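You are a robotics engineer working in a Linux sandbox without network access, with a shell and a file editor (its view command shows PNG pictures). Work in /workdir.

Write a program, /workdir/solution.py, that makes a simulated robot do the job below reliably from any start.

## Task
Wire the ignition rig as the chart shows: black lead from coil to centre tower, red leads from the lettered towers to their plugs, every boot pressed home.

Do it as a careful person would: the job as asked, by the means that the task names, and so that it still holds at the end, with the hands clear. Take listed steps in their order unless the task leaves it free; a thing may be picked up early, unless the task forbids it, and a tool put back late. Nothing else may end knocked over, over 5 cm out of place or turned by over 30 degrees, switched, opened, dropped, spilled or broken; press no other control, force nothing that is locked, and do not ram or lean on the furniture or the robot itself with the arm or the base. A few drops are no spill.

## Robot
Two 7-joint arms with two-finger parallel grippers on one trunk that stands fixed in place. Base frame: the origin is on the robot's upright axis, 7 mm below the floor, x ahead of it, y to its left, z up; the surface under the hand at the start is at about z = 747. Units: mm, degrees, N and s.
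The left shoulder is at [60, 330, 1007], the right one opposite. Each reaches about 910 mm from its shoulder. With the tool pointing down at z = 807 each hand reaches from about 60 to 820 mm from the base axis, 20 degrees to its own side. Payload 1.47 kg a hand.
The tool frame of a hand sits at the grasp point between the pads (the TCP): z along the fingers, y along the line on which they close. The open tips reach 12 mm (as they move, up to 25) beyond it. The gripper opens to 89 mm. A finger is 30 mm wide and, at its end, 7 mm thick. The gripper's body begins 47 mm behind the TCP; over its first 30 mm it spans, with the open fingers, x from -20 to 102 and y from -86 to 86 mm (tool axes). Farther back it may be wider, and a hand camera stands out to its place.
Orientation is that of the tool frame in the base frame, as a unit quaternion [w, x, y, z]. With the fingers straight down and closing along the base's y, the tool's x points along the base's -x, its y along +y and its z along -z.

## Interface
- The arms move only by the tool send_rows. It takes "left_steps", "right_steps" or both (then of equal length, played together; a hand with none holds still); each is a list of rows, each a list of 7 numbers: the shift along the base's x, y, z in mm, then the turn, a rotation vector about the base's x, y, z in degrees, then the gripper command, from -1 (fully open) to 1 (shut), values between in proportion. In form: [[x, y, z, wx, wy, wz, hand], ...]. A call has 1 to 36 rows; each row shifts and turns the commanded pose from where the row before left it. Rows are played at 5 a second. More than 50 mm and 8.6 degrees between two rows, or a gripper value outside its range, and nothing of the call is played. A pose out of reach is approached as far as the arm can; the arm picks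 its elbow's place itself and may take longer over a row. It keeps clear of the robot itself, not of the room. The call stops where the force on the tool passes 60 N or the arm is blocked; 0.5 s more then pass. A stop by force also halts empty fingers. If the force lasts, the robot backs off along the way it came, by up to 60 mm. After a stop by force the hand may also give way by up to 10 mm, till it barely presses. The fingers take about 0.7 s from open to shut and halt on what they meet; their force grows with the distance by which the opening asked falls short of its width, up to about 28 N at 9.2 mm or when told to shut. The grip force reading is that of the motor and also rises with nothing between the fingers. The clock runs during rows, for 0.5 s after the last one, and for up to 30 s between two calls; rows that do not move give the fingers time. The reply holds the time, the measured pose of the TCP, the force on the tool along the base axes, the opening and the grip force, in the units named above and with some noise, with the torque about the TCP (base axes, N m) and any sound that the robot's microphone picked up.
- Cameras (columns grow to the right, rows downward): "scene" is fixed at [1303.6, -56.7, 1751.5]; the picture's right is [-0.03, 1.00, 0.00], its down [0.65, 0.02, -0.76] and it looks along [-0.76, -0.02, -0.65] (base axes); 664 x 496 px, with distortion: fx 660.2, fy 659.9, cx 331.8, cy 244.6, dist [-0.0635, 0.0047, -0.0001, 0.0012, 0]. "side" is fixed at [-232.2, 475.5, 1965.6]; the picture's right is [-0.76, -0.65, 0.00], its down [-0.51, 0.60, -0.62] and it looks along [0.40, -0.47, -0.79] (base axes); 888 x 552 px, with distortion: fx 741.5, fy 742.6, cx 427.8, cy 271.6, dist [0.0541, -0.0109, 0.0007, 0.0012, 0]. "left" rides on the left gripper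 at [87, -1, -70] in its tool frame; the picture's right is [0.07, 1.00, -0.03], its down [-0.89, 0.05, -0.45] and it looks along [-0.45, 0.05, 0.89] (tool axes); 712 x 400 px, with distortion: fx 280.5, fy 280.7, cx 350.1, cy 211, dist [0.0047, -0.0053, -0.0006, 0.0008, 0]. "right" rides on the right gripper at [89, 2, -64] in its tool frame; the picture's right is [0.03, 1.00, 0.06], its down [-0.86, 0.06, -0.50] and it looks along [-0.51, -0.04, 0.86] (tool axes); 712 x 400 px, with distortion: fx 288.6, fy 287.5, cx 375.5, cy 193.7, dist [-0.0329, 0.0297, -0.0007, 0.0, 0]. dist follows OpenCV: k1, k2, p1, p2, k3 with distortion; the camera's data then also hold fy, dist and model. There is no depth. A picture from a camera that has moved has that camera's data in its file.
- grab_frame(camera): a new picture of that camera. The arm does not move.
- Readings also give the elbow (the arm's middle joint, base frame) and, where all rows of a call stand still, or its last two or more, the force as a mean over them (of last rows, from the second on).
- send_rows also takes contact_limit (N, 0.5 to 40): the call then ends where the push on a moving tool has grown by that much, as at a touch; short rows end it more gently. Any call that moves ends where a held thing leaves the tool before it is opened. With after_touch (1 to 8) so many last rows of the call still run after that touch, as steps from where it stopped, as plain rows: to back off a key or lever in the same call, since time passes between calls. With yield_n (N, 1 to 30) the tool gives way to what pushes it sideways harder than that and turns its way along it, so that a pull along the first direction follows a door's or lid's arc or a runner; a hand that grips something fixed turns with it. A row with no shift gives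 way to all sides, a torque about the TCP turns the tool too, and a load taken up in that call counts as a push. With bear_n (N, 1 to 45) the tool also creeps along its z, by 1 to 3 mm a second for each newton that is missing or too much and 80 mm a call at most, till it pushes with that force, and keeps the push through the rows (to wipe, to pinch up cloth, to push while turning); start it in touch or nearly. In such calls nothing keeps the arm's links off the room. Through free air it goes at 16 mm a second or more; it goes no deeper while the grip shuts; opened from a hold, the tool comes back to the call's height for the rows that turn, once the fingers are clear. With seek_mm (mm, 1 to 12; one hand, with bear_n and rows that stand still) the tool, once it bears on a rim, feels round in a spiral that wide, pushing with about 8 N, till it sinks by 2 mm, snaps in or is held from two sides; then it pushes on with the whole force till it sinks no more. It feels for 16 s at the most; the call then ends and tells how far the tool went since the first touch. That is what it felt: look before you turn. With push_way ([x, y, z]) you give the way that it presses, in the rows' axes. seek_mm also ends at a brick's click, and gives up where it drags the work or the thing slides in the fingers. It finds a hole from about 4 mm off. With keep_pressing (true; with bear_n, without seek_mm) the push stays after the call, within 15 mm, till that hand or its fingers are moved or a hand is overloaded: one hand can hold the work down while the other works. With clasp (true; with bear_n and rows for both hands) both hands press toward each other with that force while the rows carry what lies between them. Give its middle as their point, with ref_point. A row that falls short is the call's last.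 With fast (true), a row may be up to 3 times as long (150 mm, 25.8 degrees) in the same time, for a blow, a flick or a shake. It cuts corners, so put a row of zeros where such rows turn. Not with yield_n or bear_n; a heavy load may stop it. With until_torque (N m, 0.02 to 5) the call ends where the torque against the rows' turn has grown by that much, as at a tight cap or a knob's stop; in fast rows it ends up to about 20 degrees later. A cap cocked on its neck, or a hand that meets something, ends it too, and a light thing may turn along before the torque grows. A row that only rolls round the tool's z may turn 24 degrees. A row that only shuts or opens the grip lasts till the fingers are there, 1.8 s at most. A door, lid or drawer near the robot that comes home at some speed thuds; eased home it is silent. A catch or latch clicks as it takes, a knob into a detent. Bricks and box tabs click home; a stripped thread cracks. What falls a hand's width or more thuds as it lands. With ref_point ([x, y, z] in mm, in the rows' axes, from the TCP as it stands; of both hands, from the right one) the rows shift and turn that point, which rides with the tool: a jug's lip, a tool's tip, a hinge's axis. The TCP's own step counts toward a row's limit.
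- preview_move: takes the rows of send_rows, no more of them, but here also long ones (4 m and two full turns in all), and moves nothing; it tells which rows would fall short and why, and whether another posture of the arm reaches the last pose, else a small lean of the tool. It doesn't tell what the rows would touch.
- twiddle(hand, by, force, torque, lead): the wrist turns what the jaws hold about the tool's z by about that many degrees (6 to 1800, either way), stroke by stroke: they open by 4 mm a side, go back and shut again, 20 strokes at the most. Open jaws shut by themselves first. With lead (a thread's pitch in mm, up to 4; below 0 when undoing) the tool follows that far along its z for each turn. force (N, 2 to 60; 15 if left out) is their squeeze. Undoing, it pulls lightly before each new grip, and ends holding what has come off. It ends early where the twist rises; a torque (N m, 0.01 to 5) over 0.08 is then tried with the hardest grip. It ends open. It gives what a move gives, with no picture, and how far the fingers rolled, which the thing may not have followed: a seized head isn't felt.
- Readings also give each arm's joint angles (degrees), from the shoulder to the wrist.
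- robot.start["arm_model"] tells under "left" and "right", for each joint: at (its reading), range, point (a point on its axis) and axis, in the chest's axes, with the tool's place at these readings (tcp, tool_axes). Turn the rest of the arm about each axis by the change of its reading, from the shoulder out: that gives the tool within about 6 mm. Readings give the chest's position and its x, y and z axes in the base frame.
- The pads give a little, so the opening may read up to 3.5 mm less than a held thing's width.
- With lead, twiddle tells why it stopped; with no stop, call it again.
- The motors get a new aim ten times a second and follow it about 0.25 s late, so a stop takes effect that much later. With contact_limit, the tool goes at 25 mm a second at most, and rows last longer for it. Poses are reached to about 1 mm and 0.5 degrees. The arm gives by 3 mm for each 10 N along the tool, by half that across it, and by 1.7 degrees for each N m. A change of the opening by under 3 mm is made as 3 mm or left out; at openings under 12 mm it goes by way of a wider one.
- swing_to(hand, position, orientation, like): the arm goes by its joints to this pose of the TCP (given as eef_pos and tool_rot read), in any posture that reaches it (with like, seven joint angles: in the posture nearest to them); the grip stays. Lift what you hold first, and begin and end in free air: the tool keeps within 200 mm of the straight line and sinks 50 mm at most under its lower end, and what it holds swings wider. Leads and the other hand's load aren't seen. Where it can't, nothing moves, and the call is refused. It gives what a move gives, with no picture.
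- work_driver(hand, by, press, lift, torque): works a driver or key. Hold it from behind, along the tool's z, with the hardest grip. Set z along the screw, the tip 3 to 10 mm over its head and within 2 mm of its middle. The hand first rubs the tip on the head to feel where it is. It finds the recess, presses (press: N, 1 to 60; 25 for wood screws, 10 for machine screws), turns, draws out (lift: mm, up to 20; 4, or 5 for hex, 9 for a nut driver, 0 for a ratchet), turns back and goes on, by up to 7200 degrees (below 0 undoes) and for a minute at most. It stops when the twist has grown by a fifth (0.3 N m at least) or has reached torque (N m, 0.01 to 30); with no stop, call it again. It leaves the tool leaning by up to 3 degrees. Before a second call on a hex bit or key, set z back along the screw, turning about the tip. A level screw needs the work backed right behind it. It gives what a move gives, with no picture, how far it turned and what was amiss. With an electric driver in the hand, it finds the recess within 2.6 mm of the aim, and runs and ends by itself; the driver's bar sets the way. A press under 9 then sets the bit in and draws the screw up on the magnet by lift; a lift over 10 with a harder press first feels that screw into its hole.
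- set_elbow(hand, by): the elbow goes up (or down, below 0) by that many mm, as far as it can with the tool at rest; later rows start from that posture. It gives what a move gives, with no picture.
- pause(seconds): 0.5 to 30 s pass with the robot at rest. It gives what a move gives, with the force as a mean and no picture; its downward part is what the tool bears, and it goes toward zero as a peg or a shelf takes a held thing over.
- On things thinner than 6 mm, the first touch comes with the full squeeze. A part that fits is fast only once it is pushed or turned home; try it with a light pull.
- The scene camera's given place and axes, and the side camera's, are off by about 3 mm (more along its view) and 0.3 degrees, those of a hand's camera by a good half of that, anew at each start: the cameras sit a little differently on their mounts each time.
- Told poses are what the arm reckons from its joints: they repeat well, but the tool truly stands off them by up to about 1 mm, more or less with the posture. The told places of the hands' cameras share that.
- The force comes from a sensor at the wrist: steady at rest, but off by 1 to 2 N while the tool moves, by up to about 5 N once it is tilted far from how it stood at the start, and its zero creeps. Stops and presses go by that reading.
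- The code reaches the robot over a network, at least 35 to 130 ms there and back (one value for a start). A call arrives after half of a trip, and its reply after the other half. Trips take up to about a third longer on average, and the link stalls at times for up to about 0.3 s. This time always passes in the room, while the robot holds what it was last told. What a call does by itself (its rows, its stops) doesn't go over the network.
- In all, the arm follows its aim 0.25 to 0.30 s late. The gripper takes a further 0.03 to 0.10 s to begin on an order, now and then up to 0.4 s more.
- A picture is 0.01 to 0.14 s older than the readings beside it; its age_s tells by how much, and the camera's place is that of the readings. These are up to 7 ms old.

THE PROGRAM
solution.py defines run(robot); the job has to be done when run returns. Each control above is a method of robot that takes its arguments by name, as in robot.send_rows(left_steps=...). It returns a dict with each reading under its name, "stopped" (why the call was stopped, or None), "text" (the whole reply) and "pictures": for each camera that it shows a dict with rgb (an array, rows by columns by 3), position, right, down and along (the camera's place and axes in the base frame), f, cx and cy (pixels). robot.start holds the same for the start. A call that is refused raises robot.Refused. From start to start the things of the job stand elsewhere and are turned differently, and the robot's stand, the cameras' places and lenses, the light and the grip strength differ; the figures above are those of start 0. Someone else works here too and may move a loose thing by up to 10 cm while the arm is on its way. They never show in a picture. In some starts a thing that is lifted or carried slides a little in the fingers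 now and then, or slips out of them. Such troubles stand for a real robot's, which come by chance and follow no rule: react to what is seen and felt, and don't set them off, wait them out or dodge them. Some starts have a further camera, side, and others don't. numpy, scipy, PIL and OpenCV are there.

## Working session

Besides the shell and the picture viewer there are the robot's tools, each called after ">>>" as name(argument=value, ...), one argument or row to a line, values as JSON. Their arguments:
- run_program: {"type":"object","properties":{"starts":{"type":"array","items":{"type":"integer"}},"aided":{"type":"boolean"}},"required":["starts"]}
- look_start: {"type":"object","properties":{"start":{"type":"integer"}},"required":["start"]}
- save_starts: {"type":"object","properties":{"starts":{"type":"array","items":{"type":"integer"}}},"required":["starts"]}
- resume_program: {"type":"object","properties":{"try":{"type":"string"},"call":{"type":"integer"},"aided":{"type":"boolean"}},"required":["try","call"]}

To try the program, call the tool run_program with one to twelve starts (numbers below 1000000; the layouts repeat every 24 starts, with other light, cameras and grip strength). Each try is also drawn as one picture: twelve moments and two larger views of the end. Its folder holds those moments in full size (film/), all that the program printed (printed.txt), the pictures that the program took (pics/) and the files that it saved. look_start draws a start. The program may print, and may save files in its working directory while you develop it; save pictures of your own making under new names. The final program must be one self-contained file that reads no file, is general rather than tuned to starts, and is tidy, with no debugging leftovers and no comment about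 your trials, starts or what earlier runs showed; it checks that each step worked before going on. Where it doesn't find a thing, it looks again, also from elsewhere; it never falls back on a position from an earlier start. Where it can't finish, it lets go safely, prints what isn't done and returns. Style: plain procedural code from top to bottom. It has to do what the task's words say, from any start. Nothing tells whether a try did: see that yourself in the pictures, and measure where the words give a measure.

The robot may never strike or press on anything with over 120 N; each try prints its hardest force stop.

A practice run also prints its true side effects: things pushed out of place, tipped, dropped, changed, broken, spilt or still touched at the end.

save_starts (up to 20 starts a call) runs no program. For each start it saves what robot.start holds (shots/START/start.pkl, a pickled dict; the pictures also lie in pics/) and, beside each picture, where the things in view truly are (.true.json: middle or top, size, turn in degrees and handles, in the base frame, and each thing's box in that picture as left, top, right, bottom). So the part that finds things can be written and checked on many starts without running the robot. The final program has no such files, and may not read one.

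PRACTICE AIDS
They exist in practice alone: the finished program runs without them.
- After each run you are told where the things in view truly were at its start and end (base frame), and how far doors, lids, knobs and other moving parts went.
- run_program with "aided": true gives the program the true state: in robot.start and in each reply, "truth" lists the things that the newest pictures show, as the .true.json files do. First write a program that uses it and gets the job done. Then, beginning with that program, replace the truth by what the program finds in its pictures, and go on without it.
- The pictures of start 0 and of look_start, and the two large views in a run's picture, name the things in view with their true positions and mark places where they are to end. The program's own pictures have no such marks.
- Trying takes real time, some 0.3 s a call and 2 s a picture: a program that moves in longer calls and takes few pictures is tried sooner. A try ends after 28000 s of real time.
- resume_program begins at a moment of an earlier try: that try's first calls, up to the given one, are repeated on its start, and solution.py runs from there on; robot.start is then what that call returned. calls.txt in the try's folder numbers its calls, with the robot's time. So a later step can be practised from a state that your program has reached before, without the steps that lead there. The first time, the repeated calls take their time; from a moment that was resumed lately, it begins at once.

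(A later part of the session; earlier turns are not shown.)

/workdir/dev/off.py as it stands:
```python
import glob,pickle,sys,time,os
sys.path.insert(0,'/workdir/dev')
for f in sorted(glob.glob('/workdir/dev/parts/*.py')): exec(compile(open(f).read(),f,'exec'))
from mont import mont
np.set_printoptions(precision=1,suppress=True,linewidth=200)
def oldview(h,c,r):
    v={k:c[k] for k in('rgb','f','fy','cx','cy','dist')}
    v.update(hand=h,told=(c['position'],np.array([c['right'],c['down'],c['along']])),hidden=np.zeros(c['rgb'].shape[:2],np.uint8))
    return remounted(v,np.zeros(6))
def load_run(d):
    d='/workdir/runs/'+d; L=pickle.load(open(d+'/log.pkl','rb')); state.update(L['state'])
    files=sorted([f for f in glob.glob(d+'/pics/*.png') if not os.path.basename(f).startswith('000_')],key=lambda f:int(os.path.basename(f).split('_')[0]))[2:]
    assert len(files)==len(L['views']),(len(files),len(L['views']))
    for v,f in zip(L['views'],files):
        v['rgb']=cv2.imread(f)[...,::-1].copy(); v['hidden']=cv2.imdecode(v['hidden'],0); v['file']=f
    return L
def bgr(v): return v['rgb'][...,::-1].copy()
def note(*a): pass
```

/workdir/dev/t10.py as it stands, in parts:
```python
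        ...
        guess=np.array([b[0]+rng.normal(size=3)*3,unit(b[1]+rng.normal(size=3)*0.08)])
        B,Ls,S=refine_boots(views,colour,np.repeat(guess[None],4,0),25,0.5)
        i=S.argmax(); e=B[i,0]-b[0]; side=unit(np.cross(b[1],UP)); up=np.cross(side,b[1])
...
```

View /workdir/v/a.png

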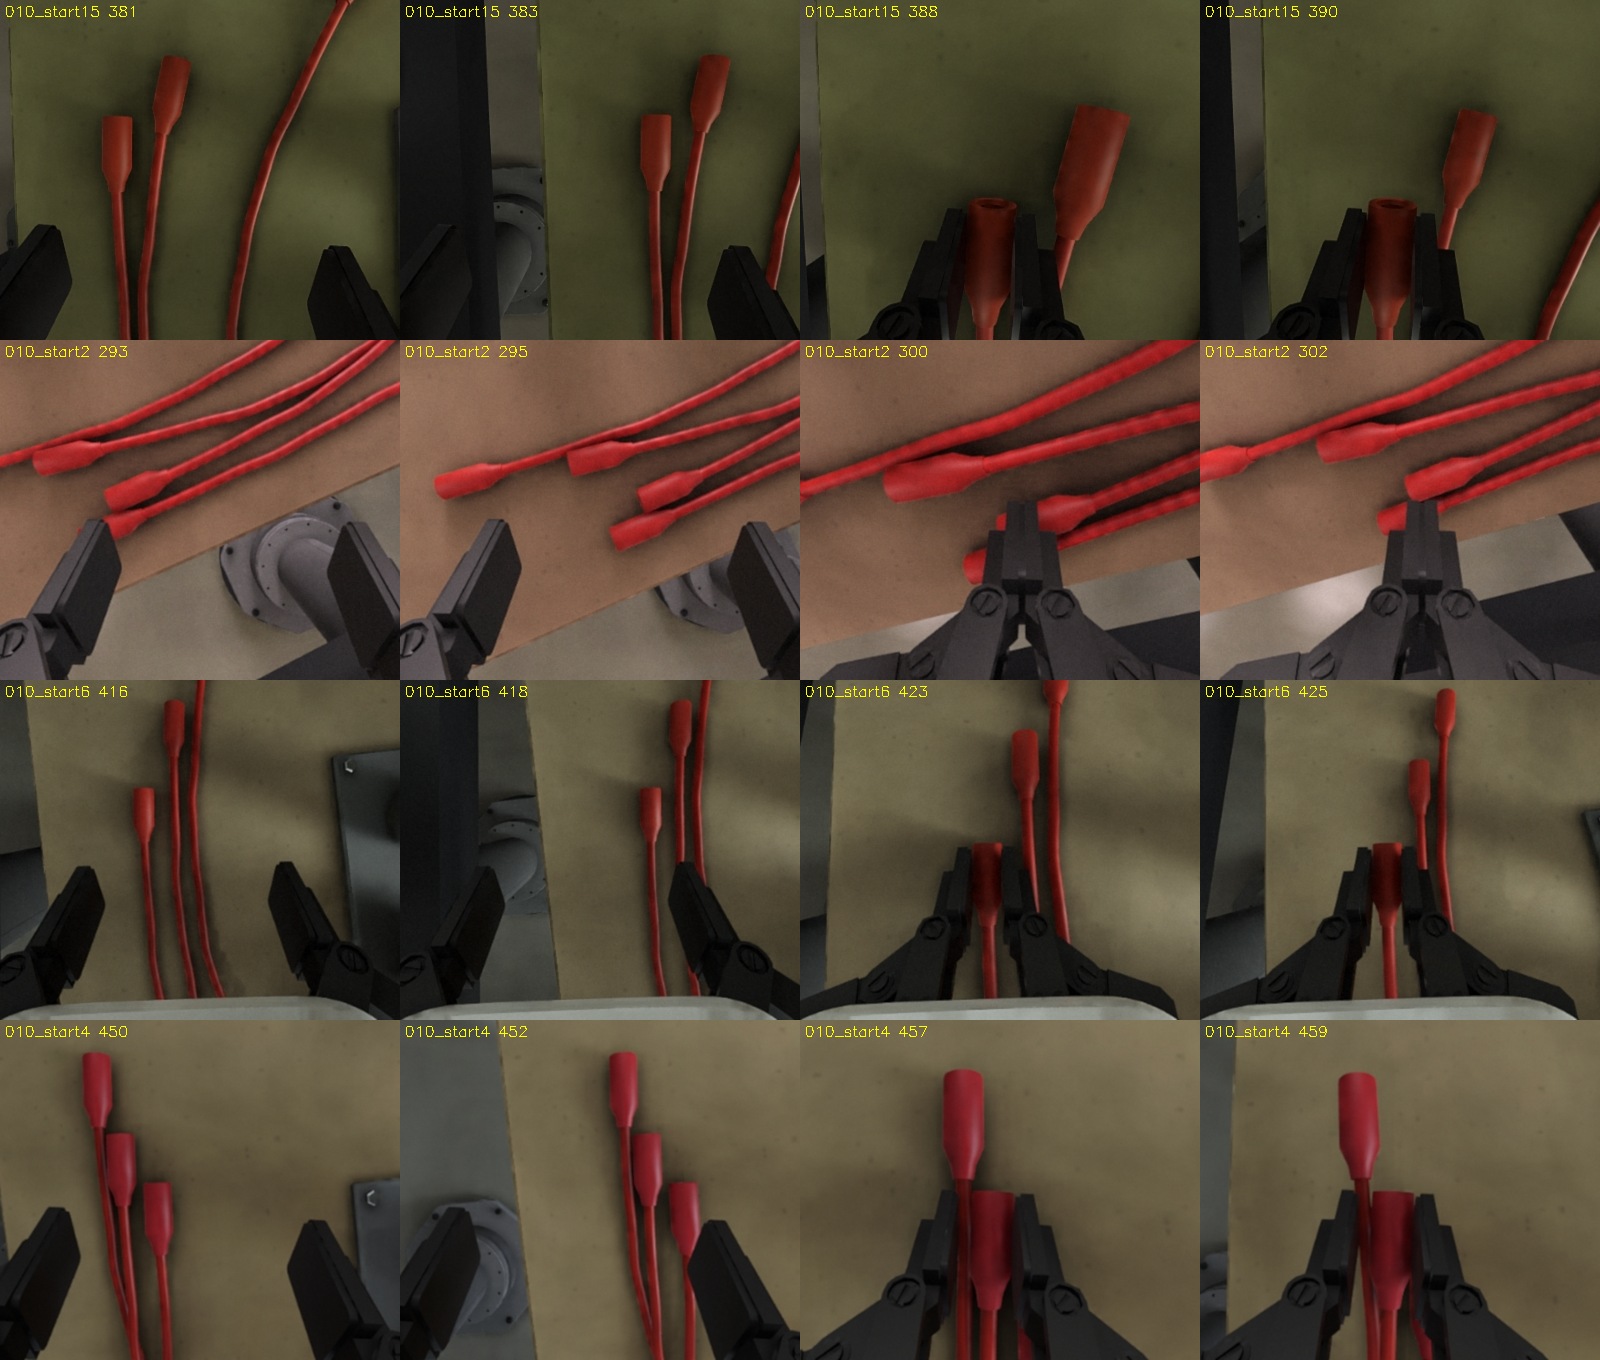

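```bash
cd /workdir/dev && sed -i 's/,4,0),25,0.5)/,4,0),100,0.5)/' t10.py && python3 t10.py 010_start15 010_start2 010_start4 010_start6 | cut -c1-150 | sed 's/err along.side.up//'
```

```text
010_start15 {'bla': [19.0, 19.0, 48.0], 'red': [19.0, 19.0, 48.0]}
  66 left black  [0.3 1.  0.8] ang [1.6 0.9] len [47.9 48.2 48.3 48.4] S 0.82 spread 0.8 0.2s
  88 right black  [-0.   0.  -0.4] ang [0.6 1.5] len [47.4 47.1 47.1 47.4] S 0.92 spread 0.8 0.2s
  149 right red  [-0.2 -0.3  0.4] ang [-1.2  2.4] len [49.8 49.6 50.1 50.1] S 0.87 spread 1.5 0.2s
  192 right red  [-0.   0.1 -0.5] ang [-0.7  0.9] len [50.2 50.1 50.3 50.7] S 0.86 spread 0.5 0.2s
  236 right red  [-0.1  1.  -0.1] ang [1.1 2.1] len [50.4 50.2 50.5 50.9] S 0.87 spread 1.2 0.2s
  281 right red  [ 0.3 -0.6  1. ] ang [-1.3  2.8] len [49.9 49.8 50.2 50.3] S 0.85 spread 1.5 0.2s
  328 left red  [ 0.9 -0.3  0.9] ang [-0.5  1.5] len [51.  50.9 51.  51.1] S 0.87 spread 1.2 0.2s
  381 right red  [0.1 1.3 2.7] ang [1.1 1.4] len [51.  50.9 51.  51.2] S 0.87 spread 0.6 0.2s
  432 right red  [ 0.3 -0.9  1. ] ang [-2.2  0.8] len [50.4 50.5 50.5 50.5] S 0.87 spread 0.8 0.2s
  478 left red  [ 0.7 -0.7  0. ] ang [-1.5  1.3] len [51.1 51.1 51.2 51.1] S 0.86 spread 0.9 0.2s
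010_start2 {'bla': [17.0, 17.0, 45.0], 'red': [17.0, 17.0, 45.0]}
  70 left black  [-0.1  0.3  2.3] ang [0.3 1. ] len [43.4 43.2 43.4 43.5] S 0.90 spread 0.5 0.2s
  91 right black  [-0.2 -0.2  2.2] ang [0.2 1.4] len [43.1 43.  43.1 43.1] S 0.91 spread 1.0 0.2s
  160 right red  [0.2 1.2 0.1] ang [0.5 0.7] len [46.7 46.6 46.7 46.8] S 0.86 spread 0.6 0.2s
  205 right red  [ 1.  -0.   0.4] ang [-0.1  1.1] len [46.2 45.9 46.3 46.4] S 0.77 spread 0.9 0.2s
  249 right red  [0.6 1.1 0.6] ang [1.7 1. ] len [47.1 46.9 47.2 47.2] S 0.84 spread 0.9 0.2s
  293 right red  [-0.1  0.4  2.6] ang [0.9 0.1] len [48.  47.8 48.2 48.2] S 0.79 spread 0.7 0.2s
010_start4 {'bla': [19.0, 19.0, 50.0], 'red': [19.0, 19.0, 50.0]}
  69 left black  [-0.   0.6  0.8] ang [0.9 1.6] len [48.6 48.8 48.8 48.7] S 0.89 spread 1.1 0.2s
  91 right black  [-0.3 -0.2  0.1] ang [0.2 1.4] len [47.4 47.3 47.  47.9] S 0.92 spread 1.0 0.2s
  160 right red  [ 0.1 -0.4 -0.5] ang [-0.2  1.4] len [51.9 51.8 52.  52.4] S 0.87 spread 1.2 0.2s
  204 right red  [ 0.7 -0.4 -1.5] ang [-0.2  0.6] len [51.5 51.5 51.6 51.7] S 0.85 spread 1.1 0.2s
  248 right red  [ 0.9  0.  -1. ] ang [-0.5  1.6] len [51.8 51.5 52.1 52.1] S 0.86 spread 0.9 0.2s
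  291 right red  [-0.2 -0.6  1.3] ang [-0.   4.3] len [51.  51.4 51.2 51.5] S 0.86 spread 0.8 0.2s
  341 right red  [ 1.1 -0.6  0.3] ang [-0.8  1.9] len [52.2 52.2 52.4 52.4] S 0.86 spread 0.6 0.2s
  392 left red  [ 1.4 -0.9  0.9] ang [-0.8  2.5] len [51.9 52.  52.3 52.2] S 0.86 spread 0.8 0.2s
  450 right red  [ 0.8 -0.6 -2.8] ang [-0.9 -2.2] len [52.3 52.3 52.5 52.2] S 0.74 spread 1.0 0.2s
010_start6 {'bla': [17.0, 17.0, 44.0], 'red': [17.0, 17.0, 44.0]}
  72 left black  [0.2 1.6 2.8] ang [0.6 1.5] len [44.8 44.6 44.9 44.8] S 0.71 spread 1.3 0.2s
  93 right black  [-1.2 -0.9  1.5] ang [-0.1 -3.1] len [42.3 42.2 42.2 42.4] S 0.89 spread 0.3 0.2s
  167 right red  [ 1.2 -0.8 -0.1] ang [-0.8  0.3] len [47.1 47.  47.2 47.3] S 0.88 spread 0.7 0.2s
  216 right red  [ 1.5 -0.1 -0.8] ang [-0.4  0.8] len [46.9 46.7 47.1 47.3] S 0.88 spread 0.9 0.2s
  263 right red  [ 1.4 -0.6 -1.4] ang [-0.4  0.6] len [45.4 45.4 45.5 45.7] S 0.85 spread 0.9 0.2s
  312 right red  [ 0.9 -0.8 -0. ] ang [-1.6  1.4] len [46.5 46.2 46.6 46.6] S 0.87 spread 1.2 0.2s
  363 left red  [0.9 0.1 1.1] ang [-0.9  1.7] len [46.8 46.5 46.7 46.7] S 0.87 spread 1.2 0.2s
  416 left red  [1.3 1.  2. ] ang [-0.5  2.5] len [47.6 47.6 47.6 47.8] S 0.86 spread 0.7 0.2s
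  470 right red  [0.7 0.1 0.4] ang [-1.4  1. ] len [47.8 47.8 47.8 48.2] S 0.86 spread 0.5 0.2s
  533 left red  [ 0.9  0.1 -0.4] ang [-1.   0.3] len [46.5 46.3 46.6 46.6] S 0.85 spread 0.8 0.2s
```

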